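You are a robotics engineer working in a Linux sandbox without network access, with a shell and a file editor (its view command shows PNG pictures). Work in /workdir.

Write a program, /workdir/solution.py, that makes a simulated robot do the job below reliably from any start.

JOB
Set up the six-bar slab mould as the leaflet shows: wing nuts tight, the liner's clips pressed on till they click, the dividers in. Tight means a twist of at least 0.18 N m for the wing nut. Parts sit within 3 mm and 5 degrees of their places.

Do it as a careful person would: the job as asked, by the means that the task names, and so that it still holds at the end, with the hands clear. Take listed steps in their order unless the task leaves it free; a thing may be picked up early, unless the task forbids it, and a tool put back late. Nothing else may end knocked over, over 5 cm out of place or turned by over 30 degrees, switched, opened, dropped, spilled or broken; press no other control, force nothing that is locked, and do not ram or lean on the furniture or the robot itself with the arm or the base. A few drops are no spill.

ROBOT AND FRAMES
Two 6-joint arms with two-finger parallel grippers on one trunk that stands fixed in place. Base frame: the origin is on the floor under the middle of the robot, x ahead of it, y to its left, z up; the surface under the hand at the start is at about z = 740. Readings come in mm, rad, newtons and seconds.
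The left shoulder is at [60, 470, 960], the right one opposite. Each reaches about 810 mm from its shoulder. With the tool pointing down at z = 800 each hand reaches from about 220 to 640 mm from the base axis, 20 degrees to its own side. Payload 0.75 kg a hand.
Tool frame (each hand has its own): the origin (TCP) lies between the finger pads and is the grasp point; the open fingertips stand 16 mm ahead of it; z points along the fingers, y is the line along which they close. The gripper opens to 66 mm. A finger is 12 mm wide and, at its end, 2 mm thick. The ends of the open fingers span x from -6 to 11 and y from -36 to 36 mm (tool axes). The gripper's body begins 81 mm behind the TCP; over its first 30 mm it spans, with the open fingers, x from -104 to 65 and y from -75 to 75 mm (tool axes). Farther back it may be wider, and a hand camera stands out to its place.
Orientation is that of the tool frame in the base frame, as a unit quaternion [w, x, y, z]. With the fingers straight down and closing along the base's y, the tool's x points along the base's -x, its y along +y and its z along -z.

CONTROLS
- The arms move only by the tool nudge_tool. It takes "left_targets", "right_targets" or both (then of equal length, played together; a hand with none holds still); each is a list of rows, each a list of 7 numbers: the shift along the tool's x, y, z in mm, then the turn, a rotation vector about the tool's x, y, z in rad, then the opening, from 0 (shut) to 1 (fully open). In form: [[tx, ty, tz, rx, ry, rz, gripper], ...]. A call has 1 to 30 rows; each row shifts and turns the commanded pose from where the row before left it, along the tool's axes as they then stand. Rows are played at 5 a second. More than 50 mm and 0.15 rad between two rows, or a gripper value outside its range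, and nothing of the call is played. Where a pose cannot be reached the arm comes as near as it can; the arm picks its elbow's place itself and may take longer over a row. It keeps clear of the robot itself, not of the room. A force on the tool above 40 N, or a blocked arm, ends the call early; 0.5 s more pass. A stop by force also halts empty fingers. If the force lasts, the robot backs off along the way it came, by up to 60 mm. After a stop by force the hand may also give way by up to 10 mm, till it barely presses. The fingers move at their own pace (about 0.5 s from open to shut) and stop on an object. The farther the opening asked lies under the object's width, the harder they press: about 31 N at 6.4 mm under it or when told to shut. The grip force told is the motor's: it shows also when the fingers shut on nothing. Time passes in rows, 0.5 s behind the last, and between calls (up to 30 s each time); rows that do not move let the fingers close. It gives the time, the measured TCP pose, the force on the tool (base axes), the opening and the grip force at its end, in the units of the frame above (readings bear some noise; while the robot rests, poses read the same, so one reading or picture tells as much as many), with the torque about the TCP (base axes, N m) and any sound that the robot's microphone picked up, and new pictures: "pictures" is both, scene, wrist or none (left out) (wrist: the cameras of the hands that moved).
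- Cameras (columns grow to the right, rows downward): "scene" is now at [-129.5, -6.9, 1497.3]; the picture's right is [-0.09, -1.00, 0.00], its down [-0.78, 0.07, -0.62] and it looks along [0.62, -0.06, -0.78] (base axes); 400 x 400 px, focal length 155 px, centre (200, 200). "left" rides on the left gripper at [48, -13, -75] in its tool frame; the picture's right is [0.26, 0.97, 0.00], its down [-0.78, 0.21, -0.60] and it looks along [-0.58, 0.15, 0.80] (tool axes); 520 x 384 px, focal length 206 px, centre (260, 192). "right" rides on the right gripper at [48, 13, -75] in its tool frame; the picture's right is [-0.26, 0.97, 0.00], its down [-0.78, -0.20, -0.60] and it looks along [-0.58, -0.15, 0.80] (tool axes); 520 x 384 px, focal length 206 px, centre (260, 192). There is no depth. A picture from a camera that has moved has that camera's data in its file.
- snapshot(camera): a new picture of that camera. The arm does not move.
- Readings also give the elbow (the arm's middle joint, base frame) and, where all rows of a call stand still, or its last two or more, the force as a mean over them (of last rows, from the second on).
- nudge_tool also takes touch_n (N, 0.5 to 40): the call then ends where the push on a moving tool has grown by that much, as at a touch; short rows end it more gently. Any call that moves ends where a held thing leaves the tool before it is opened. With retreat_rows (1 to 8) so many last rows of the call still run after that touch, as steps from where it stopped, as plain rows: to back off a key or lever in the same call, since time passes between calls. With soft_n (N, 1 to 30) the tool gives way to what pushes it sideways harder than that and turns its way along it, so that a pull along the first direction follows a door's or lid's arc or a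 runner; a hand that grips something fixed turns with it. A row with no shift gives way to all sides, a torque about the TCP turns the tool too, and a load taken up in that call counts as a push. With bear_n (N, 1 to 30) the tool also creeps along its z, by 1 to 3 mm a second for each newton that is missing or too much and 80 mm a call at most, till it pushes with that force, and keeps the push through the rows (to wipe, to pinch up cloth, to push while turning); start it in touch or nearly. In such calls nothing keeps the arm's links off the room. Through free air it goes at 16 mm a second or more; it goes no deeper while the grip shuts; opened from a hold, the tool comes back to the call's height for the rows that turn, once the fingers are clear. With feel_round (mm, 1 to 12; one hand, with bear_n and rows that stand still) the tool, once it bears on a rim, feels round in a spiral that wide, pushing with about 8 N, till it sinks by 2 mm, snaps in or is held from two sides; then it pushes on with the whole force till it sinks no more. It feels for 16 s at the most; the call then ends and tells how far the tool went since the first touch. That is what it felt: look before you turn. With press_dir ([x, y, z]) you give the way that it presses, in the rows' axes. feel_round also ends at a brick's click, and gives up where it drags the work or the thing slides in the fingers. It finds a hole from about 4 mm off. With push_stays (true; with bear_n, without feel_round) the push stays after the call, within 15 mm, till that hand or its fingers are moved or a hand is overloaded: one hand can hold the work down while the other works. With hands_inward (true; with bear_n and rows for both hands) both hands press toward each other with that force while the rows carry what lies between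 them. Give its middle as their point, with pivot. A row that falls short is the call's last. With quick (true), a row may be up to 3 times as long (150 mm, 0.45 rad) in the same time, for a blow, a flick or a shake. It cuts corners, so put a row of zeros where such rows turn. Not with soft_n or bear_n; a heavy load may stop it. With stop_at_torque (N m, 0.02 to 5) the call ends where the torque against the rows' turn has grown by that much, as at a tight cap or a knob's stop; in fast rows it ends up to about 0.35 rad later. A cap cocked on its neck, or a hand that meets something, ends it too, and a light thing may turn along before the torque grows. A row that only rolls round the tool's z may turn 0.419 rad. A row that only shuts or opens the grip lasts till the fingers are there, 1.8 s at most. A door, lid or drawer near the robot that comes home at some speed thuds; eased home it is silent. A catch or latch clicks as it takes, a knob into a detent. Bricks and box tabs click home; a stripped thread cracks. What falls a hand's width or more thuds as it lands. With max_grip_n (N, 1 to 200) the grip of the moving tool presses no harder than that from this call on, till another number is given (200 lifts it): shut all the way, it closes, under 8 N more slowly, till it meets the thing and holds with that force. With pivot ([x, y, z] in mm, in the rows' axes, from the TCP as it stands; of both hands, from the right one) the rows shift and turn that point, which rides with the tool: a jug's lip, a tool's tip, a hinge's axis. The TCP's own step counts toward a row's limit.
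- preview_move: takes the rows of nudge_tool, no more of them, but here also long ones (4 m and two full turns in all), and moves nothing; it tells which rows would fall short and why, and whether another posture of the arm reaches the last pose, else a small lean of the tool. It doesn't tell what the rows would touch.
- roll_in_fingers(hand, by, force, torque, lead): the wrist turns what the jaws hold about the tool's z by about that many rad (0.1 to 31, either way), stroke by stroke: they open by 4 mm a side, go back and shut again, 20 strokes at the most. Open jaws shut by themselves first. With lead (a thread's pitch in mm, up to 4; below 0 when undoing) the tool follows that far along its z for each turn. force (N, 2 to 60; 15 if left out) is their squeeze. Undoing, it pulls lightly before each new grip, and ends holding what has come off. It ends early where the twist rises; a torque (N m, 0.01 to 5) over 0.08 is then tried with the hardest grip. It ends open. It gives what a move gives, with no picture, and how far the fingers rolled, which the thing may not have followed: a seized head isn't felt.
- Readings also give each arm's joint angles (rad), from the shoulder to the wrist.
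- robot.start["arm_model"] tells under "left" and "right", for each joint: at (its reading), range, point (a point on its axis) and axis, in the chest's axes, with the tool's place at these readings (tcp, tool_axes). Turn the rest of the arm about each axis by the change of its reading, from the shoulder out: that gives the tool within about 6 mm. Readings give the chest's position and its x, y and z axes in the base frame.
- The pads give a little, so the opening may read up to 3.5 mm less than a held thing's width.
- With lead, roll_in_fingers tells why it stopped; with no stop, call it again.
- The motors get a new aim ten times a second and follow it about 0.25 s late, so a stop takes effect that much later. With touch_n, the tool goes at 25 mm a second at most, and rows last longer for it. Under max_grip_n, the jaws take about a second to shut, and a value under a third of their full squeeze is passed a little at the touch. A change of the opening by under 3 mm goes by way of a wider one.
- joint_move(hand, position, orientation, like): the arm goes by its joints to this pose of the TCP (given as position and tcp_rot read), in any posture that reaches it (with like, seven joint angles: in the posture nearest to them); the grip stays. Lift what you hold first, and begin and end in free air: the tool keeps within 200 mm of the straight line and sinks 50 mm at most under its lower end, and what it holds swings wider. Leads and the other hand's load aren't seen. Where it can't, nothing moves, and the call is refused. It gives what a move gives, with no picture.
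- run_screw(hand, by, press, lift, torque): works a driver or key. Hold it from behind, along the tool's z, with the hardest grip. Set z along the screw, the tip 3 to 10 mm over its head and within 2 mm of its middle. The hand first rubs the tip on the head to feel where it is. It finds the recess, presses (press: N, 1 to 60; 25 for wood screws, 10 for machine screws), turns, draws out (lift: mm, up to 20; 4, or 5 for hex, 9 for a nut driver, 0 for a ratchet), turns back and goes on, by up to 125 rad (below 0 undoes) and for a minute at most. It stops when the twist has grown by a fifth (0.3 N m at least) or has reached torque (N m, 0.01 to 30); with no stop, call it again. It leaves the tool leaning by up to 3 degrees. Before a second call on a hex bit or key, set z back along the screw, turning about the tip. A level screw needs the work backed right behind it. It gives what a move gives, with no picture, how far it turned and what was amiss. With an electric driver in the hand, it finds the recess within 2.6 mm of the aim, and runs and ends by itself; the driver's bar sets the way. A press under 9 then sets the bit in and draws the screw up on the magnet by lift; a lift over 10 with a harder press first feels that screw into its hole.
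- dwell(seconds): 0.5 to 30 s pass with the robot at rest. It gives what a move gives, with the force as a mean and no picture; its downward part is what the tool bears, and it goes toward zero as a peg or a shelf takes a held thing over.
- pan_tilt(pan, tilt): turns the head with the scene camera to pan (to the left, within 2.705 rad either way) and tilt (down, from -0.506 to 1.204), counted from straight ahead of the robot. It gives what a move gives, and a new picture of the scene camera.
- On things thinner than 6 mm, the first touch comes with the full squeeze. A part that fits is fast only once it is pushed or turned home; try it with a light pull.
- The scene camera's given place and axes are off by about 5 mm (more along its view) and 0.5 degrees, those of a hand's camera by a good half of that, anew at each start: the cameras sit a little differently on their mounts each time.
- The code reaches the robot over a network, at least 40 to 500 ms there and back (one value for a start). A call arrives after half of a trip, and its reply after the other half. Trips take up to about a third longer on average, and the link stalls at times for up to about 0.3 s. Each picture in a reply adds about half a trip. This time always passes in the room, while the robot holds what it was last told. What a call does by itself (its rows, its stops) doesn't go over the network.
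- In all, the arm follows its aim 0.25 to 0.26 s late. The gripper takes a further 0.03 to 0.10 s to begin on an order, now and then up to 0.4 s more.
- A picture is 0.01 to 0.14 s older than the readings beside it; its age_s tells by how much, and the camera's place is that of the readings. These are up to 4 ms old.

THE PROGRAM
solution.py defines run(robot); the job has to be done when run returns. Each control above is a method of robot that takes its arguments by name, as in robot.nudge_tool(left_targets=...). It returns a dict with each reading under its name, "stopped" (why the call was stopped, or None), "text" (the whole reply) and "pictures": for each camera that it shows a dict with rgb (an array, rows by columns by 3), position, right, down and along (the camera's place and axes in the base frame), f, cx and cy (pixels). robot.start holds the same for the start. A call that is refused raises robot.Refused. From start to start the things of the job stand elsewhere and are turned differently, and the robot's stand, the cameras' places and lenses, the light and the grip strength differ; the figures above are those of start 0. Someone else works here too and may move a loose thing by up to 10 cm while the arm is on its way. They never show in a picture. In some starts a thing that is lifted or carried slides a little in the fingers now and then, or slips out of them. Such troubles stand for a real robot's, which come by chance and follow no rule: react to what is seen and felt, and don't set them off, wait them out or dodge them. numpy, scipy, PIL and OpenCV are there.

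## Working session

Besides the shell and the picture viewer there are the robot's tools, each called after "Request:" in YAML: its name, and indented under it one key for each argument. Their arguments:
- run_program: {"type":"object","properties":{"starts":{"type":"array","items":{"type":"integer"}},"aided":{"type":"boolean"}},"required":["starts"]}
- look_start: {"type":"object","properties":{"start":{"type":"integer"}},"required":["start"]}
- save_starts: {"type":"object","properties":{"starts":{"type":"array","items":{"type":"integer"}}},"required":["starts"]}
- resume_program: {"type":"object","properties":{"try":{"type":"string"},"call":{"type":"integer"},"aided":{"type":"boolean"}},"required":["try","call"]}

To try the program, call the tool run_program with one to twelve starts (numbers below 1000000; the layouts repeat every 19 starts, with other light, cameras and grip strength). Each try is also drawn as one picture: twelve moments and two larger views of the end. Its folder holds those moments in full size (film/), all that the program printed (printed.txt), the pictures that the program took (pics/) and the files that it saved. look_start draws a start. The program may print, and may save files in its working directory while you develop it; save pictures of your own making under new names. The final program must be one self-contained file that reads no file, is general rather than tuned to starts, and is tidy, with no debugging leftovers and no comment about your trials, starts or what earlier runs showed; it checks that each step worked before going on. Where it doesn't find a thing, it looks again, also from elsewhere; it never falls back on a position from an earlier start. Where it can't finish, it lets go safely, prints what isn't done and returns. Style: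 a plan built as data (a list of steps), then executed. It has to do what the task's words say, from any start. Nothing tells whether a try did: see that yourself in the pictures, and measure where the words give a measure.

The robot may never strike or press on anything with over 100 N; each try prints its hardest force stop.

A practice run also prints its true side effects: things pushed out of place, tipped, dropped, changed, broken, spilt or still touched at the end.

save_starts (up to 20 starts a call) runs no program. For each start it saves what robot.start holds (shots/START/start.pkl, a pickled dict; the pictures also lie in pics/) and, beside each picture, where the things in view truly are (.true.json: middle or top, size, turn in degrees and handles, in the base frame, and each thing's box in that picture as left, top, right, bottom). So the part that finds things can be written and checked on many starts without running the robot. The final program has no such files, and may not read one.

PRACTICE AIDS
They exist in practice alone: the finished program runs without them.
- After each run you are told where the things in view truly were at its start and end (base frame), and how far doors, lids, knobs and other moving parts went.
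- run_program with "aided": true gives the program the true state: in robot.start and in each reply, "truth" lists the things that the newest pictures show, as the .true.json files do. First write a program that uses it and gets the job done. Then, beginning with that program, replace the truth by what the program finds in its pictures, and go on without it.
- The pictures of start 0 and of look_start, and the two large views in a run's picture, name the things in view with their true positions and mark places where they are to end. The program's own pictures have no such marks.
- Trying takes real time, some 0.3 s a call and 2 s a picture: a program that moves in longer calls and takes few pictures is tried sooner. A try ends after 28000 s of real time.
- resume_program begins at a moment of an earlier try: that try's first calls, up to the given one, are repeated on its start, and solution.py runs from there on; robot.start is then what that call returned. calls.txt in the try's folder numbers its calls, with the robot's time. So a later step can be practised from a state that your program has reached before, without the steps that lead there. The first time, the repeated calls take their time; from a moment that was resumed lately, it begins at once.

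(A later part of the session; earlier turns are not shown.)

```bash
cd /workdir && cat src/c_*.py src/e_*.py
```

```text
# ---------------------------------------------------------------- pictures and edges

RANDOM = np.random.default_rng(0)
MODEL_ERROR = 0.22  # mm
TOP_TONES, SIDE_TONES, HUE_SPREAD = (np.array(column, np.float32) for column in zip(*COLOURS.values()))
ROOM, STEEL, GREEN = (MATERIALS.index(name) for name in ('room', 'steel', 'green'))


def tones(rgb):
    """Brightness, redness and blueness, on a scale that a change of light only shifts."""
    red, green, blue = np.moveaxis(np.log(np.asarray(rgb, np.float32) + 12), -1, 0)
    return np.stack([(red + green + blue) / 3, 2.5 * (red - green), 2.5 * (blue - green)], -1)


def lookup(image, pixels, outside=None):
    border = dict(borderMode=cv2.BORDER_REPLICATE) if outside is None else dict(borderValue=outside)
    return cv2.remap(image, np.ascontiguousarray(pixels, np.float32), None, cv2.INTER_LINEAR, **border)


class View:
    """A picture with the pose of its camera; `hidden` marks the pixels that show the robot."""

    def __init__(self, picture, camera):
        self.camera, self.focal = camera, picture['f']
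        self.middle = np.array([picture['cx'], picture['cy']]) - 0.5
        self.rgb = cv2.GaussianBlur(picture['rgb'].astype(np.float32), (0, 0), 0.6)
        self.light = cv2.GaussianBlur((picture['rgb'].astype(np.float32) / 255) ** 2.2, (0, 0), 0.6)
        self.tones = tones(self.rgb)
        self.size = np.array(self.rgb.shape[1::-1])
        self.hidden = np.zeros(self.rgb.shape[:2], np.float32)
        self.depth = np.full(self.hidden.shape, 1e6, np.float32)

    def pixels(self, local):
        return local[..., :2] / np.maximum(local[..., 2:], 1.0) * self.focal + self.middle

    def project(self, points):
        return self.pixels(apply(inverse(self.camera), points))

    def backdrop(self, things):
        """What the known things put behind each pixel: its depth, its material and whether it faces up."""
        pixels = np.stack(np.meshgrid(*(np.arange(1.5, size, 4) for size in self.size)), -1)
        depth, _, material, normal = cast(self.camera, things, (pixels.reshape(-1, 2) - self.middle) / self.focal)
        return [values.reshape(pixels.shape[:2]).repeat(4, 0).repeat(4, 1) for values in (depth, material, normal[:, 2] > 0.7)]

    def green_tint(self, things):
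        """The camera's colour cast, from how the green board shows."""
        hues = (self.tones[(self.backdrop(things)[1] == GREEN) & (self.hidden == 0)] - TOP_TONES[GREEN]) * (0, 1, 1)
        hues = hues[norm(hues) < 0.35]
        return np.median(hues, 0) if len(hues) else np.zeros(3)

    def outline(self, clouds, grow=0):
        """The pixels within the outlines of convex clouds of points."""
        mask = np.zeros(self.hidden.shape, np.uint8)
        for cloud in clouds:
            local = apply(inverse(self.camera), cloud)
            ahead, behind = local[local[:, 2] >= 4], local[local[:, 2] < 4]
            if len(ahead):
                share = (ahead[:, None, 2:] - 4) / (ahead[:, None, 2:] - behind[:, 2:])
                cut = (ahead[:, None] + share * (behind - ahead[:, None])).reshape(-1, 3)
                cv2.fillConvexPoly(mask, cv2.convexHull(np.rint(self.pixels(np.vstack([ahead, cut]))).astype(np.int32)), 1)
        return (cv2.dilate if grow > 0 else cv2.erode)(mask, np.ones((2 * abs(grow) + 1,) * 2)) > 0

    def hide(self, clouds):
        """Hides what is dark or grey within the outlines of these clouds."""
        level = self.rgb.max(2)
        dark = (level < 75) & self.outline(clouds, 5)
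        sheen = (level < 130) & (self.rgb.min(2) > 0.88 * level) & self.outline(clouds)
        hidden = cv2.morphologyEx((dark | sheen).astype(np.uint8), cv2.MORPH_CLOSE, np.ones((5, 5)))
        self.hidden = cv2.dilate(hidden, np.ones((5, 5))).astype(np.float32)


def cast(camera, things, slopes):
    """Follows rays (x/z, y/z in the camera) into things, given as (shape, pose).

    Returns for each ray the depth, the thing's number, its material and the normal of the face that it hits."""
    planes, corners = [], []
    for shape, pose in things:
        local = inverse(pose) @ camera
        planes.append(shape.planes @ local)
        corners.append(apply(inverse(local), shape.corners))
    planes, corners = np.vstack(planes), np.vstack(corners)
    owner = np.concatenate([np.full(len(shape.solids), i) for i, (shape, _) in enumerate(things)])
    materials = np.concatenate([shape.materials for shape, _ in things])
    flat = corners[..., :2] / np.maximum(corners[..., 2:], 1e-3)
    low, high = flat.min(1), flat.max(1)
    near = np.flatnonzero((corners[..., 2].max(1) > 0) & (low < slopes.max(0)).all(1) & (high > slopes.min(0)).all(1))
    ray, solid = np.nonzero(((slopes[:, None] > low[near]) & (slopes[:, None] < high[near])).all(2))
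    solid = near[solid]
    faces = planes[solid]
    rate = faces[..., 0] * slopes[ray, :1] + faces[..., 1] * slopes[ray, 1:] + faces[..., 2]
    reach = -faces[..., 3] / np.where(np.abs(rate) < 1e-12, 1e-12, rate)
    entry = np.where(rate < 0, reach, -np.inf)
    face, entry = entry.argmax(1), entry.max(1)
    hits = np.flatnonzero((entry > 1) & (entry < np.where(rate >= 0, reach, np.inf).min(1)))
    hits = hits[np.argsort(-entry[hits])]
    depth, thing = np.full(len(slopes), 1e6), np.full(len(slopes), -1)
    material, normal = np.zeros(len(slopes), int), np.zeros((len(slopes), 3))
    depth[ray[hits]], thing[ray[hits]] = entry[hits], owner[solid[hits]]
    material[ray[hits]], normal[ray[hits]] = materials[solid[hits]], faces[hits, face[hits], :3] @ camera[:3, :3].T
    return depth, thing, material, normal


class Edges:
    """Points on the visible edges of one shape in one view, and what should show on either side of them."""

    def __init__(self, view, shape, pose, others):
        self.view = view
        local = inverse(view.camera) @ pose
        points = apply(local, shape.dots)
        pixels = view.pixels(points)
        keep = np.flatnonzero((points[:, 2] > 15) & (pixels > 2).all(1) & (pixels < view.size - 3).all(1))
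        along = 10 * (view.pixels(points[keep] + 0.1 * shape.steps[keep] @ local[:3, :3].T) - pixels[keep])
        gap = np.clip(norm(along).sum() / 900, 2.0, 6.0)
        spaced = np.diff(np.floor(np.cumsum(norm(along)) / gap + 0.5), prepend=0) > 0
        keep, across = keep[spaced], unit(along[spaced])[:, ::-1] * (-1, 1)
        self.count = 0
        if len(keep) < 6:
            return
        sides = np.vstack([pixels[keep] + offset * across for offset in (0.05, -0.05, 1.6, -1.6)])
        depth, thing, material, normal = (
            found.reshape(4, len(keep), *found.shape[1:])
            for found in cast(view.camera, [(shape, pose)] + others, (sides - view.middle) / view.focal))
        own = points[keep, 2]
        slack = 0.4 + 0.004 * own
        visible = (depth[:2].min(0) > own - slack) & ((thing[:2] == 0) & (np.abs(depth[:2] - own) < 4 * slack)).any(0)
        visible &= ((material[0] != material[1]) | ((normal[0] * normal[1]).sum(1) < 0.8)
                    | (np.abs(depth[0] - depth[1]) > 4 * slack))
        keep, material, up = keep[visible], material[:, visible], np.clip(normal[:, visible, 2:], 0, 1)
        self.count, self.pixels, self.across = len(keep), pixels[keep], across[visible]
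        expected = TOP_TONES[material] * up + SIDE_TONES[material] * (1 - up)
        self.expected, self.hue_spread = expected[2:], HUE_SPREAD[material[2:]]
        self.any_colour = np.isin(material[2:], (ROOM, STEEL)).any(0)
        self.plain = norm(self.expected[0] - self.expected[1]) < 0.25
        points = points[keep]
        self.blur = MODEL_ERROR * view.focal / points[:, 2]
        pull = self.across * view.focal / points[:, 2:]
        pull = np.c_[pull, -(pull * points[:, :2]).sum(1) / points[:, 2]] @ local[:3, :3]
        self.jacobian = np.c_[pull, np.cross(shape.dots[keep], pull)]

    def search(self, reach):
        """Looks across each edge, in half pixels: how well a step in colour fits there, and its exact offset."""
        offsets = np.arange(-reach - 3, reach + 3.01, 0.5)
        line = self.pixels[:, None] + self.across[:, None] * offsets[:, None]
        along = self.across[:, None, ::-1] * (1.2, -1.2)
        tone, light = (sum(lookup(image, line + k * along) for k in (-1, 0, 1)) / 3
                     for image in (self.view.tones, self.view.light))
        step, sharpness = tone[:, 9:-3] - tone[:, 3:-9], norm(light[:, 7:-5] - light[:, 5:-7])
        contrast = self.expected[0] - self.expected[1]
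        agreement = (unit(step) * unit(contrast)[:, None]).sum(2)
        agreement[self.any_colour | self.plain] = 0.8
        score = np.clip((agreement - 0.2) / 0.5, 0, 1) * norm(step) ** 2 / (norm(step) ** 2 + 0.12 ** 2)
        for side, expected, width in zip((tone[:, 10:-2], tone[:, 2:-10]), self.expected, self.hue_spread):
            width = width + 0.12 * norm(contrast[:, 1:])
            score *= 0.15 + 0.85 * np.exp(-0.125 * (norm(side[..., 1:] - expected[:, None, 1:]) / width[:, None]) ** 4)
        before, here, after = sharpness[:, :-2], sharpness[:, 1:-1], sharpness[:, 2:]
        peak = np.pad((here > before) & (here >= after), ((0, 0), (1, 1)))
        fine = np.pad(0.25 * (before - after) / np.minimum(before - 2 * here + after, -1e-9), ((0, 0), (1, 1)))
        hidden = lookup(self.view.hidden, line[:, 6:-6]) > 0.1
        return score * peak * ~hidden, offsets[6:-6] + np.clip(fine, -0.25, 0.25), hidden


@dataclass
class Fit:
    """A shape laid on pictures: its pose, what they tell about it, and the share of its edges that was found."""
    pose: np.ndarray
    information: np.ndarray
    count: int
    share: float

    @property
    def merit(self):
        """The share, less what chance may add to it when there are few edges."""
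        return self.share - 1.2 / np.sqrt(self.count + 1)


def rough_step(score, hidden, jacobian, prior, mean, doubt):
    """Draws poses and breeds the best ones: finds the right edges where many lie within `doubt` pixels."""
    middle, weight = score.shape[1] // 2, inverse(prior)
    seen = jacobian.T @ jacobian / len(jacobian)
    rows = np.arange(len(score))[::len(score) // 250 + 1]
    steps, brood, width = np.zeros((1, 6)), 700, doubt
    for sigma in np.geomspace(max(doubt / 3, 0.9), 0.8, 4):
        scatter = np.linalg.cholesky(inverse(weight * doubt / width / 1.5 + seen / (2 * width) ** 2))
        steps = np.vstack([steps, np.repeat(steps, brood, 0) + RANDOM.standard_normal((len(steps) * brood, 6)) @ scatter.T])
        near = ndimage.gaussian_filter1d(score[rows], 2 * sigma, axis=1, mode='constant') * 5 * sigma
        table = np.log(0.25 + np.where(hidden[rows], 0.3, np.minimum(near, 1)))
        table[:, [0, -1]] = np.log(0.3)
        columns = np.clip(np.rint(2 * steps @ jacobian[rows].T) + middle, 0, 2 * middle).astype(int)
        merit = 0.3 * table[np.arange(len(rows)), columns].sum(1) - 0.5 * ((steps - mean) @ weight * (steps - mean)).sum(1)
        steps, brood, width = steps[np.argsort(-merit)[:20]], 25, 0.15 * sigma
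    return steps[0]


def fit_shape(views, shape, believed, prior, others, start=None):
    """Moves a shape, within the prior covariance of its believed pose, until its edges lie on those of the views."""
    pose, weight, fit, doubt = believed if start is None else start, inverse(prior), None, None
    for _ in range(4):
        edges = [found for found in (Edges(view, shape, pose, others) for view in views) if found.count]
        if sum(found.count for found in edges) < 8:
            return None
        jacobian = np.vstack([found.jacobian for found in edges])
        doubt = doubt or np.sqrt(np.percentile((jacobian @ prior * jacobian).sum(1), 80))
        reach = int(np.clip(3.5 * doubt + 1, 3, 36))
        score, offset, hidden = map(np.vstack, zip(*(found.search(reach) for found in edges)))
        mean = to_vector(inverse(pose) @ believed)
        step = rough_step(score, hidden, jacobian, prior, mean, doubt) if doubt > 1 else np.zeros(6)
        blur, plain = (np.concatenate([getattr(found, name) for found in edges]) for name in ('blur', 'plain'))
        for sigma in np.hypot.outer((1.3, 1.0, 0.8, 0.55, 0.55), blur):
            miss = offset - (jacobian @ step)[:, None]
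            near = score * np.exp(-0.5 * (miss / sigma[:, None]) ** 2)
            found = near.sum(1)
            trust = found / (found + 0.15) / (3 * sigma ** 2)
            information = jacobian.T @ (jacobian * trust[:, None])
            pull = jacobian.T @ (trust * (near * miss).sum(1) / (found + 1e-9))
            step = step + np.linalg.solve(information + weight, pull + weight @ (mean - step))
        moved = jacobian @ step
        shown = ~hidden[np.arange(len(moved)), np.clip(np.rint(2 * moved) + 2 * reach, 0, 4 * reach).astype(int)]
        pose = pose @ from_vector(step)
        worth = shown * (1 - 0.5 * plain)
        fit = Fit(pose, information, int(shown.sum()), float(np.minimum(2 * found, 1) @ worth / max(worth.sum(), 1)))
        doubt = min(0.35 * np.abs(moved).max(), 0.6 * doubt)
        if np.abs(moved).max() < 2.5:
            break
    return fit


def best_fit(views, shape, believed, prior, others, tries):
    """The best of several fits that begin at different poses."""
    starts = [None] + [believed @ from_vector(step) for step in RANDOM.multivariate_normal(np.zeros(6), prior, tries - 1)]
    fits = [fit_shape(views, shape, believed, prior, others, start) for start in starts]
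    return max(filter(None, fits), key=lambda fit: fit.merit, default=None)


# ---------------------------------------------------------------- what is known about the scene

ARM_STATES, MAX_PARTS = 24, 18
WOBBLE = spread(0.4, 0.14)  # the part of an arm's error that changes with its posture
EDGE_ON = spread((4, 0, 4), (0, 4, 0))  # what a hand's camera cannot tell about a plate between its fingers


def in_part_axes(covariance, place):
    carry = adjoint(inverse(place))
    return carry @ covariance @ carry.T


class Part:
    """A thing on the table or in a hand; `place` is its pose on the board or in the holder's tool,
    `goal` its pose on the base, `slack` the covariance of a jump that it may make at any time,
    and `refusals` how often it has not gone home where it sits."""

    def __init__(self, kind, place, slot):
        self.kind, self.place, self.slot = kind, place, slot
        self.holder, self.goal, self.slack = None, None, None
        self.inspected, self.seated, self.refusals, self.misses, self.sightings = False, False, 0, 0, 0

    @property
    def pose(self):
        return self.holder.tool() @ self.place if self.holder else self.place

    @property
    def middle(self):
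        return apply(self.pose, self.kind.shape.centre)


class World:
    """The Kalman filter. For each arm it has six states each for the joints' offsets, the shoulder's pose,
    the camera's mount and the wobble; for each part it has six."""

    def __init__(self, reply, board):
        self.arms = [Arm('left', 1, reply, board), Arm('right', -1, reply, board)]
        self.board, self.parts = Part(BOARD, np.eye(4), None), []
        self.surveyed, self.missing = False, []
        self.covariance = np.eye(2 * ARM_STATES + 6 * MAX_PARTS)
        self.common = np.zeros((len(self.covariance), 6))  # how a motion of the board shows in the states
        for i, arm in enumerate(self.arms):
            arm.slot = i * ARM_STATES
            for k, block_ in enumerate((np.diag((np.array([1, 1, 1, 1.3, 1.3, 4]) * DEGREE) ** 2), spread(2.5, 0.3),
                                        spread((2, 2, 4), 0.35), WOBBLE)):
                self.forget(arm.slot + 6 * k, block_)
            self.common[arm.slot + 6:arm.slot + 12] = adjoint(inverse(arm.base))
        self.covariance += self.common @ spread((14, 10, 2), (0.1, 0.1, 0.9)) @ self.common.T

    def forget(self, slot, covariance):
        states = slice(slot, slot + 6)
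        self.covariance[states] = self.covariance[:, states] = 0
        self.covariance[states, states] = covariance

    def add(self, kind, pose, covariance):
        taken = {part.slot for part in self.parts}
        slot = next(slot for slot in range(2 * ARM_STATES, len(self.covariance), 6) if slot not in taken)
        self.parts.append(Part(kind, pose, slot))
        self.forget(slot, covariance)
        return self.parts[-1]

    def put(self, part, pose, covariance, holder=None):
        """Sets a part's pose anew, on the table or in a hand."""
        if part.holder:
            part.holder.held = None
        part.holder, part.place = holder, inverse(holder.tool()) @ pose if holder else pose
        part.misses, part.slack = 0, None
        if holder:
            holder.held, holder.hold = part, holder.opening
        self.forget(part.slot, covariance)

    def lose(self, part):
        """Forgets a part; it has to be looked for near where it was last."""
        self.put(part, part.pose, np.eye(6))
        self.parts.remove(part)
        self.missing.append(part)
        part.seated = False

    def loosen(self, part, covariance):
        self.covariance[part.slot:part.slot + 6, part.slot:part.slot + 6] += covariance

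    def jolt(self):
        """Allows for the loose board, and the mould between its battens, having been pushed a little."""
        mould = np.zeros(self.common.shape)
        for part in self.parts:
            mould[part.slot:part.slot + 6] = part.seated * adjoint(inverse(part.pose))
        for motion, size in ((self.common, 1.0), (mould, 0.5)):
            self.covariance += motion @ spread((size, size, 0), (0, 0, size / 10)) @ motion.T

    def other(self, arm):
        return self.arms[arm is self.arms[0]]

    def things(self, without=()):
        return [(part.kind.shape, part.pose) for part in [self.board] + self.parts if part not in without]

    def read(self, reply):
        for arm in self.arms:
            before = arm.joints
            arm.read(reply)
            kept = np.exp(-norm((arm.joints - before) * LEVER) / 150)
            states = slice(arm.slot + 18, arm.slot + 24)
            arm.wobble = arm.wobble * kept
            self.covariance[states] *= kept
            self.covariance[:, states] *= kept
            self.covariance[states, states] += (1 - kept ** 2) * WOBBLE

    def tool_motion(self, arm):
        """How the states move the tool, in the board's axes."""
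        result = np.zeros((6, len(self.covariance)))
        origins, axes = arm.axes([arm.base @ link for link in arm.links(arm.joints + arm.offsets)])
        result[:, arm.slot:arm.slot + 6] = np.c_[np.cross(origins, axes), axes].T
        result[:, arm.slot + 6:arm.slot + 12] = adjoint(arm.base)
        result[:, arm.slot + 18:arm.slot + 24] = adjoint(arm.tool())
        return result

    def part_motion(self, part):
        result = self.tool_motion(part.holder) if part.holder else np.zeros((6, len(self.covariance)))
        if part.slot:
            result[:, part.slot:part.slot + 6] = adjoint(part.pose)
        return result

    def seen_motion(self, part, arm):
        """How the states move a part against an arm's camera, in the part's axes."""
        camera = self.tool_motion(arm)
        camera[:, arm.slot + 12:arm.slot + 18] = adjoint(arm.camera())
        return adjoint(inverse(part.pose)) @ (self.part_motion(part) - camera)

    def doubt(self, part):
        """How far, in mm, the rim of a part may lie from where it is believed to be."""
        if not part.slot:
            return 0.0
        variances = np.diag(self.covariance)[part.slot:part.slot + 6]
        return np.sqrt(variances[:3].sum() + variances[3:].sum() * part.kind.shape.radius ** 2 / 2)

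    def correct(self, link, information, pull):
        """Kalman update by a measurement of `link @ states`, given in information form."""
        cross = self.covariance @ link.T
        gain = cross @ inverse(np.eye(len(link)) + information @ link @ cross)
        change = gain @ pull
        self.covariance -= gain @ information @ cross.T
        self.covariance = (self.covariance + self.covariance.T) / 2
        for arm in self.arms:
            offsets, base, mount, wobble = change[arm.slot:arm.slot + ARM_STATES].reshape(4, 6)
            arm.offsets, arm.wobble = arm.offsets + offsets, arm.wobble + wobble
            arm.base, arm.mount = arm.base @ from_vector(base), arm.mount @ from_vector(mount)
        for part in self.parts:
            part.place = part.place @ from_vector(change[part.slot:part.slot + 6])

    def view(self, arm, picture):
        view = View(picture, arm.camera())
        other = self.other(arm)
        view.hide([apply(arm.tool(), solid.points) for solid in arm.shape().solids[:6]]
                  + [apply(other.tool(), solid.points) for solid in other.shape().solids]
                  + [other.cloud(other.joints)[-len(FOREARM_SKIN)::3]])
        if len(arm.tints) < 5:
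            arm.tints.append(view.green_tint(self.things()))
        view.tones -= np.median(arm.tints, 0)
        return view

    def measure(self, arm, view, part, others, tries=1):
        """Fits one part to a view and learns from it."""
        close = norm(part.middle - view.camera[:3, 3]) < 125
        shape, pose = close and part.kind.close_up or part.kind.shape, part.pose
        link = self.seen_motion(part, arm)
        floor = spread(0.15, 0.15 / shape.radius / DEGREE)
        prior = link @ self.covariance @ link.T + floor
        fit = best_fit([view], shape, pose, prior, others, tries)
        edge_on = part.holder is arm and part.kind in PLATES
        bias = in_part_axes(EDGE_ON, part.place) * edge_on
        for growth, enough, needed in ((1, 0.5, 0.66), (9, 0.45, 0.76)) if edge_on else ((1, 0.8, 0.62), (9, 0.55, 0.74)):
            if part.slack is not None and fit and fit.count >= 12 and fit.share < enough:
                wide = best_fit([view], shape, pose, prior + growth * part.slack, others, 6)
                if wide is None or wide.share < max(needed, fit.share + 0.1):
                    continue
                jump = to_vector(inverse(pose) @ wide.pose)
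                if wide.share * wide.count - fit.share * fit.count > 10 + 3 * jump @ inverse(prior + part.slack) @ jump:
                    note('jump', arm.name, part.kind.name, fit.share * 100, fit.count, wide.share * 100, wide.count, to_vector(inverse(pose) @ wide.pose))
                    self.loosen(part, growth * part.slack)
                    fit, prior, bias = wide, prior + growth * part.slack, bias / 9
        if fit is None or fit.count < 12:
            return None
        if fit.share < 0.5:
            part.misses += fit.count > 25
            return fit
        part.misses, part.sightings, arm.sightings = 0, part.sightings + 1, arm.sightings + 1
        damping = inverse(np.eye(6) + fit.information @ (floor + bias))
        pull = (fit.information + inverse(prior)) @ to_vector(inverse(pose) @ fit.pose)
        self.correct(link, damping @ fit.information, damping @ pull)
        view.camera = arm.camera()
        return fit

    def absorb(self, arm, picture):
        """Learns from a hand's picture, from the best known part to the least known one."""
        view = self.view(arm, picture)
        if not arm.sightings:
            self.measure(arm, view, Part(EMPTY_NEST, np.eye(4), None), [], tries=6)
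        for part in sorted([self.board] + self.parts, key=self.doubt):
            self.measure(arm, view, part, self.things([part]))
        return view


def leaflet_height(x, y):
    """The room that the leaflet takes up, which leans behind the board."""
    return np.clip((x - 180) * 2.2 - 3 * np.maximum(np.abs(y - 10) - 235, 0), TABLE, 270)


def heights(things, xs, ys):
    """The height of the highest of these things over each point of a square grid."""
    result = np.full((len(xs), len(ys)), TABLE, np.float32)
    solids = [apply(pose, solid.points) for shape, pose in things for solid in shape.solids]
    for points in sorted(solids, key=lambda points: points[:, 2].max()):
        cells = np.rint((points[:, 1::-1] - (ys[0], xs[0])) / (xs[1] - xs[0]) * 8).astype(np.int32)
        cv2.fillConvexPoly(result, cv2.convexHull(cells), float(points[:, 2].max()), shift=3)
    return result


class Terrain:
    """Height map of all that stands on the table, the leaflet and the robot's deck, grown by three margins."""
    CELL, CORNER, CELLS = 2.0, np.array([-500.0, -760.0]), (560, 760)
    MARGINS = ((1, 0.0), (2, 3.0), (5, 10.0))  # cells sideways, mm upward

    def __init__(self, world, without=()):
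        x, y = (self.CORNER[i] + self.CELL * np.arange(self.CELLS[i]) for i in (0, 1))
        tops = heights(world.things([arm.held for arm in world.arms] + list(without)), x, y)
        deck = np.where(x[:, None] < world.arms[0].base[0, 3] + 130, 95, TABLE if world.surveyed else 100)
        tops = np.maximum(tops, np.maximum(leaflet_height(x[:, None], y), deck).astype(np.float32))
        self.maps = np.array([cv2.dilate(tops, cv2.getStructuringElement(cv2.MORPH_ELLIPSE, (2 * cells + 1,) * 2)) + up
                              for cells, up in self.MARGINS])

    def clearance(self, points, margin):
        """Height of the lowest point over the terrain; `margin` may differ from point to point."""
        cells = np.clip(np.rint((points[..., :2] - self.CORNER) / self.CELL), 0, np.array(self.CELLS) - 1).astype(int)
        return (points[..., 2] - self.maps[margin, cells[..., 0], cells[..., 1]]).min(-1)

    def hand_clearance(self, arm, tools, opening, margin):
        """The same for a hand at work: its fingers may come closer than its body, and their tips closer still."""
        points = arm.shape(opening).skin(5)
        return self.clearance(apply(tools, points), np.minimum((points[:, 2] < -15) * 1 + (points[:, 2] < -55), margin))
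```

```bash
cd /workdir && cat src/f_*.py src/j_*.py
```

```text
# ---------------------------------------------------------------- moving the arms and looking

SIGHT = turn(1, -0.3)  # the direction in the tool's axes in which a hand's camera sees past the fingers
REST = np.array([0.1, -0.35, 1.75, 0, 1.35, 0])


def grid(*values):
    return [axis.ravel() for axis in np.meshgrid(*values, indexing='ij')]


def effort(change):
    """The size of a change of joint angles, as mm of travel."""
    return np.maximum(norm(change * LEVER), 250 * norm(change[..., 3:]))


def along(stops, top_speed, least_speed):
    """Joint angles along a polyline, in steps that grow to top_speed and shrink again toward its end."""
    marks = np.r_[0, np.cumsum(effort(np.diff(stops, axis=0)) + 1e-6)]
    places = [0.0]
    while places[-1] < marks[-1]:
        places.append(places[-1] + np.clip(min(30 + places[-1], 0.55 * (marks[-1] - places[-1])), least_speed, top_speed))
    places = np.array(places[1:]) * marks[-1] / places[-1]
    return np.column_stack([np.interp(places, marks, joint) for joint in np.transpose(stops)])


class Mover:
    """Moves the arms clear of things and of each other, and keeps the world up to date."""

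    def __init__(self, robot):
        self.robot, self.world, self.reply = robot, None, robot.start
        self.pictures = [robot.start['pictures']['scene']]  # those taken before the board is known
        self.clicks = 0  # how many clips were heard to snap on, and not to pop off again
        self.clicked = False  # whether the present clip is among them

    def take_in(self, mover, reply):
        """Reads the reply to an arm's move, and notices what has left a hand."""
        self.reply = reply
        self.world.read(reply)
        for sound in re.findall('snap|pop', reply['text'].partition('heard:')[2].partition('\n')[0]):
            self.clicked = sound == 'snap'
            self.clicks += 1 if self.clicked else -1
        if reply['stopped']:
            mover.aim = None
        for arm in self.world.arms:
            part = arm.held
            if part and arm.opening < 0.6:
                self.world.lose(part)
                raise Trouble('the %s slipped out of the fingers' % part.kind.name)
            if part and arm.grasp and arm.opening < 0.85 * arm.hold - 2:
                arm.grasp = None
                raise Trouble('the %s turned in the fingers' % part.kind.name)

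    def sync(self, arm, joints):
        """Goes to joint angles by an absolute move, after which the commanded pose is known."""
        aim = arm.command(joints, arm.joints)
        pose = arm.shoulder @ arm.links(aim)[6]
        try:
            reply = self.robot.joint_move(
                hand=arm.name, position=pose[:3, 3].tolist(), like=np.insert(aim, 2, 0).tolist(),
                orientation=np.roll(Rotation.from_matrix(pose[:3, :3]).as_quat(), 1).tolist())
        except self.robot.Refused as refusal:
            note('refused', str(refusal), arm.joints, joints, self.world.other(arm).joints)
            raise Trouble('the %s arm refuses a move: %s' % (arm.name, refusal))
        arm.aim, arm.drift = aim, np.zeros(6)
        self.take_in(arm, reply)
        if reply['stopped']:
            raise Trouble('the %s arm was stopped: %s' % (arm.name, reply['stopped']))

    def rows(self, arm, aim, grip):
        """Rows of nudge_tool that take the commanded pose to new joint angles."""
        count = 1
        while True:
            poses = arm.links(np.linspace(arm.aim, aim, count + 1))[6]
            steps = np.array([to_vector(step) for step in inverse(poses[:-1]) @ poses[1:]])
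            if norm(steps[:, :3]).max() < 145 and norm(steps[:, 3:]).max() < 0.44:
                arm.aim = aim
                return [step.tolist() + [grip / FULL_OPENING] for step in steps]
            count += 1

    def play(self, arm, path, grip=None, push=0.0, look=False, rest=0, **options):
        """Runs through joint angles, a row for each; `grip` is the opening and `push` a downward force,
        each one number for all rows or one for each. With `look` it ends in free air and returns the view."""
        if arm.aim is None:
            self.sync(arm, arm.joints)
        rows, before = [], arm.joints
        for joints, opening, force in zip(path, np.broadcast_to(arm.grip if grip is None else grip, len(path)),
                                          np.broadcast_to(push, len(path))):
            arm.grip = float(np.clip(opening, 0, FULL_OPENING))
            rows += self.rows(arm, arm.aim if joints is None else arm.command(joints, before, force), arm.grip)
            before = before if joints is None else joints
        rows += [[0.0] * 6 + [arm.grip / FULL_OPENING]] * max(rest, int(look))
        if (norm(np.array(rows)[:, :6].reshape(-1, 2, 3)) > (49, 0.148)).any():
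            options['quick'] = True
        for first in range(0, len(rows), 30):
            pictures = dict(pictures='wrist') if look and first + 30 >= len(rows) else {}
            reply = self.robot.nudge_tool(**{arm.name + '_targets': rows[first:first + 30]}, **pictures, **options)
            self.take_in(arm, reply)
            if reply['stopped']:
                raise Trouble('the %s arm was stopped: %s' % (arm.name, reply['stopped']))
            if 'out of reach' in reply['text']:
                arm.aim = None
                raise Trouble('the %s arm cannot reach a pose' % arm.name)
        if look:
            arm.trim(before)
            if not self.world.surveyed:
                self.pictures.append(reply['pictures'][arm.name])
            return self.world.absorb(arm, reply['pictures'][arm.name])
        return None

    def roll(self, arm, angle, step, torque):
        """Rolls the wrist alone to a joint angle; tells whether it met this torque on the way."""
        change = angle - arm.aim[5]
        count = int(abs(change) / step) + 1
        rows = [[0, 0, 0, 0, 0, -arm.side * change / count, arm.grip / FULL_OPENING]] * count
        reply = self.robot.nudge_tool(**{arm.name + '_targets': rows}, stop_at_torque=torque)
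        arm.aim = np.r_[arm.aim[:5], angle]
        self.take_in(arm, reply)
        return 'torque' in (reply['stopped'] or '')

    def look(self, arm):
        return self.world.absorb(arm, self.robot.snapshot(camera=arm.name)['pictures'][arm.name])

    def straight(self, arm, poses, step=20.0, joints=None):
        """Joint angles along straight lines through tool poses, from where the arm is or from `joints`."""
        joints = arm.joints if joints is None else joints
        start, path = arm.tool(joints), []
        for pose in poses:
            change = to_vector(inverse(start) @ pose)
            count = int(max(norm(change[:3]) / step, norm(change[3:]) / 0.12)) + 1
            for k in range(1, count + 1):
                before, joints = joints, arm.solve(start @ from_vector(change * k / count), joints)[0]
                if np.abs(joints - before).max() > 1:
                    raise Trouble('the %s wrist cannot follow a straight line' % arm.name)
                path.append(np.clip(joints, JOINT_RANGE[:, 0] - 0.05, JOINT_RANGE[:, 1] + 0.05))
            start = pose
        return path

    def apart(self, cloud, tree, margin):
        """Whether each cloud of points stays a margin away from the points of a tree."""
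        return np.isinf(tree.query(cloud, distance_upper_bound=margin)[0]).all(-1)

    def route(self, arm, goal, avoid_other=True):
        """The stops of a free path to joint angles: direct, or with the arm raised from the shoulder on the way."""
        terrain, other = Terrain(self.world), self.world.other(arm)
        tree = cKDTree(other.cloud(other.joints))
        up = -np.eye(6)[1]
        lifts = sorted(product((0, 0.1, 0.22, 0.4, 0.6), repeat=2), key=sum)
        for (margin, gap), (first, last) in product(((2, 40), (1, 18)), lifts):
            stops = [arm.joints] + [arm.joints + first * up] * (first > 0) + [goal + last * up] * (last > 0) + [goal]
            clouds = arm.cloud(along(stops, 14, 14), 8)
            ends = np.minimum(np.arange(len(clouds)), np.arange(len(clouds))[::-1]) < 2
            if (terrain.clearance(clouds, np.where(ends, 0, margin)[:, None]) > 0).all() and (
                    not avoid_other or self.apart(clouds[~ends, ::3], tree, gap).all()
                    and self.apart(clouds[ends, ::3], tree, 10).all()):
                return stops
        return None

    def follow(self, arm, stops, grip=None, look=False):
        """Goes along a route. Rows cannot steer through a straight wrist, so that stretch goes by the joints."""
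        path = along(stops, 50 if arm.held else 80, 18)
        straight = np.flatnonzero(np.abs(path[:, 4]) < 0.25)
        if len(straight) or abs(arm.joints[4]) < 0.25:
            first, last = (straight[0], straight[-1]) if len(straight) else (0, -1)
            if first > 1:
                self.play(arm, path[:first])
            last = min(last + 1, len(path) - 1)
            for index in range(last, first - 1, -4)[::-1]:
                self.sync(arm, path[index])
            path = path[min(last + 1, len(path) - 1):]
        view = self.play(arm, path, grip, look=look)
        if np.abs(arm.joints - stops[-1]).max() > 0.1:
            arm.aim = None
            raise Trouble('the %s arm did not get where it was sent' % arm.name)
        return view

    def park(self, arm):
        stops = self.route(arm, REST)
        if stops is None:
            raise Trouble('the %s arm finds no way back' % arm.name)
        self.follow(arm, stops)

    def travel(self, arm, goal, **options):
        """Goes to joint angles by a free route; the other arm makes way if it must."""
        stops = self.route(arm, goal)
        if stops is None and self.route(arm, goal, avoid_other=False):
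            self.park(self.world.other(arm))
            stops = self.route(arm, goal)
        if stops is None:
            raise Trouble('the %s arm finds no free way' % arm.name)
        return self.follow(arm, stops, **options)

    def viewpoints(self, arm, target, distances):
        """Postures in which the camera faces a point, with their cost and the direction from the point to it."""
        azimuth, slant, roll, distance = grid(np.arange(0, 360, 30) * DEGREE, np.array([8, 25, 40, 55, 68]) * DEGREE,
                                              np.arange(0, 360, 30) * DEGREE, distances)
        rays = frame(None, target) @ turn(2, azimuth) @ turn(1, np.pi + slant) @ turn(2, roll)
        rays[:, :3, 3] -= rays[:, :3, 2] * distance[:, None]
        joints, cost = arm.solve(rays @ inverse(frame(SIGHT[:3, :3], arm.mount[:3, 3])))
        cost = cost + norm((joints - arm.joints) * LEVER) / 300 + 1.5 * (joints[:, 4] < 0.25)
        within = np.isfinite(cost)
        return joints[within], cost[within], -rays[within, :3, 2]

    def survey(self, arm, spots, distances=(230, 280)):
        """Pictures of spots on the table from above, each in a new posture of the wrist."""
        views, postures = [], []
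        for spot in spots:
            joints, cost, directions = self.viewpoints(arm, (*spot, 0), distances)
            cost += 10 * (1 - directions[:, 2])
            for posture in postures:
                cost += 1.5 * np.exp(-norm(joints[:, 3:] - posture[3:]) ** 2)
            postures.append(self.first_free(arm, joints, cost))
            views.append(self.travel(arm, postures[-1], grip=FULL_OPENING, look=True))
        return views

    def first_free(self, arm, joints, cost):
        terrain = Terrain(self.world)
        for index in np.argsort(cost)[:300]:
            if terrain.clearance(arm.cloud(joints[index], 8, FULL_OPENING), 2) > 8:
                return joints[index]
        raise Trouble('the %s hand finds no place to look from' % arm.name)


# ---------------------------------------------------------------- the job

@dataclass(eq=False)
class Step:
    """Something to do. For a part it tells the place on the base: x, y, z and turn; see Seat for `entry` and `early`."""
    name: str
    action: callable
    kind: Kind = None
    place: tuple = None
    entry: float = 0.0
    early: float = 0.0
    guide: Kind = None  # the seated part that it goes into, if that has play on the base


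FAR, NEAR, LEFT, RIGHT = 1, -1, 1, -1
CORNERS = {'near left': (NEAR, LEFT), 'near right': (NEAR, RIGHT), 'far left': (FAR, LEFT), 'far right': (FAR, RIGHT)}
CLIP_X, CLIP_Y, DIVIDER_FOOT = 71.5, 62.0, BASE_TOP + LINER_FLOOR
ATTEMPTS = 8

PLAN = [
    Step('find the parts', Fitter.find_parts),
    Step('put on the far long wall', Fitter.insert, LONG_WALL, (FAR * STUD_X, 0, BASE_TOP, 90), 70, 55),
    Step('put on the near long wall', Fitter.insert, LONG_WALL, (NEAR * STUD_X, 0, BASE_TOP, -90), 70, 55),
    Step('put in the right end wall', Fitter.insert, END_WALL, (0, RIGHT * GROOVE_Y, BASE_TOP, 0), 62, 30),
    Step('put in the left end wall', Fitter.insert, END_WALL, (0, LEFT * GROOVE_Y, BASE_TOP, 0), 62, 30),
    *[Step('%s the %s wing nut' % (verb, corner), action, NUT, (x * STUD_X, y * STUD_Y, WALL_TOP, None), 8, 7)
      for corner, (x, y) in CORNERS.items() for verb, action in (('start', Fitter.start_nut), ('tighten', Fitter.tighten))],
    Step('put in the liner', Fitter.insert, LINER, (0, 0, BASE_TOP, 90), 62, 35),
    *[Step('press on the %s clip' % corner, Fitter.clip_on, CLIP, (x * CLIP_X, y * CLIP_Y, WALL_TOP - 15.5, 90), 15.5)
      for corner, (x, y) in reversed(CORNERS.items())],
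    Step('put in the long divider', Fitter.insert, LONG_DIVIDER, (0, 0, DIVIDER_FOOT, 90), 58, 20, LINER),
    Step('put in the left short divider', Fitter.insert, SHORT_DIVIDER, (0, LEFT * 30, DIVIDER_FOOT, 0), 58, 20, LONG_DIVIDER),
    Step('put in the right short divider', Fitter.insert, SHORT_DIVIDER, (0, RIGHT * 30, DIVIDER_FOOT, 0), 58, 20, LONG_DIVIDER),
    Step('check the mould', Fitter.review),
]


def run(robot):
    fitter = Fitter(robot)
    results, attempts = {}, Counter()

    def undone():
        return [step for step in PLAN if step not in results or results[step] and not results[step].seated]

    while undone() and attempts[undone()[0]] < ATTEMPTS:
        step = undone()[0]
        attempts[step] += 1
        try:
            results[step] = step.action(fitter, step)
        except (Trouble, robot.Refused, ValueError) as trouble:
            print('%s: %s' % (step.name, trouble))
            fitter.recover(anew=attempts[step] % 2 == 0)
    fitter.stand_back()
    print('Not done: %s.' % ', '.join(step.name for step in undone()) if undone() else 'The mould is set up.')
```

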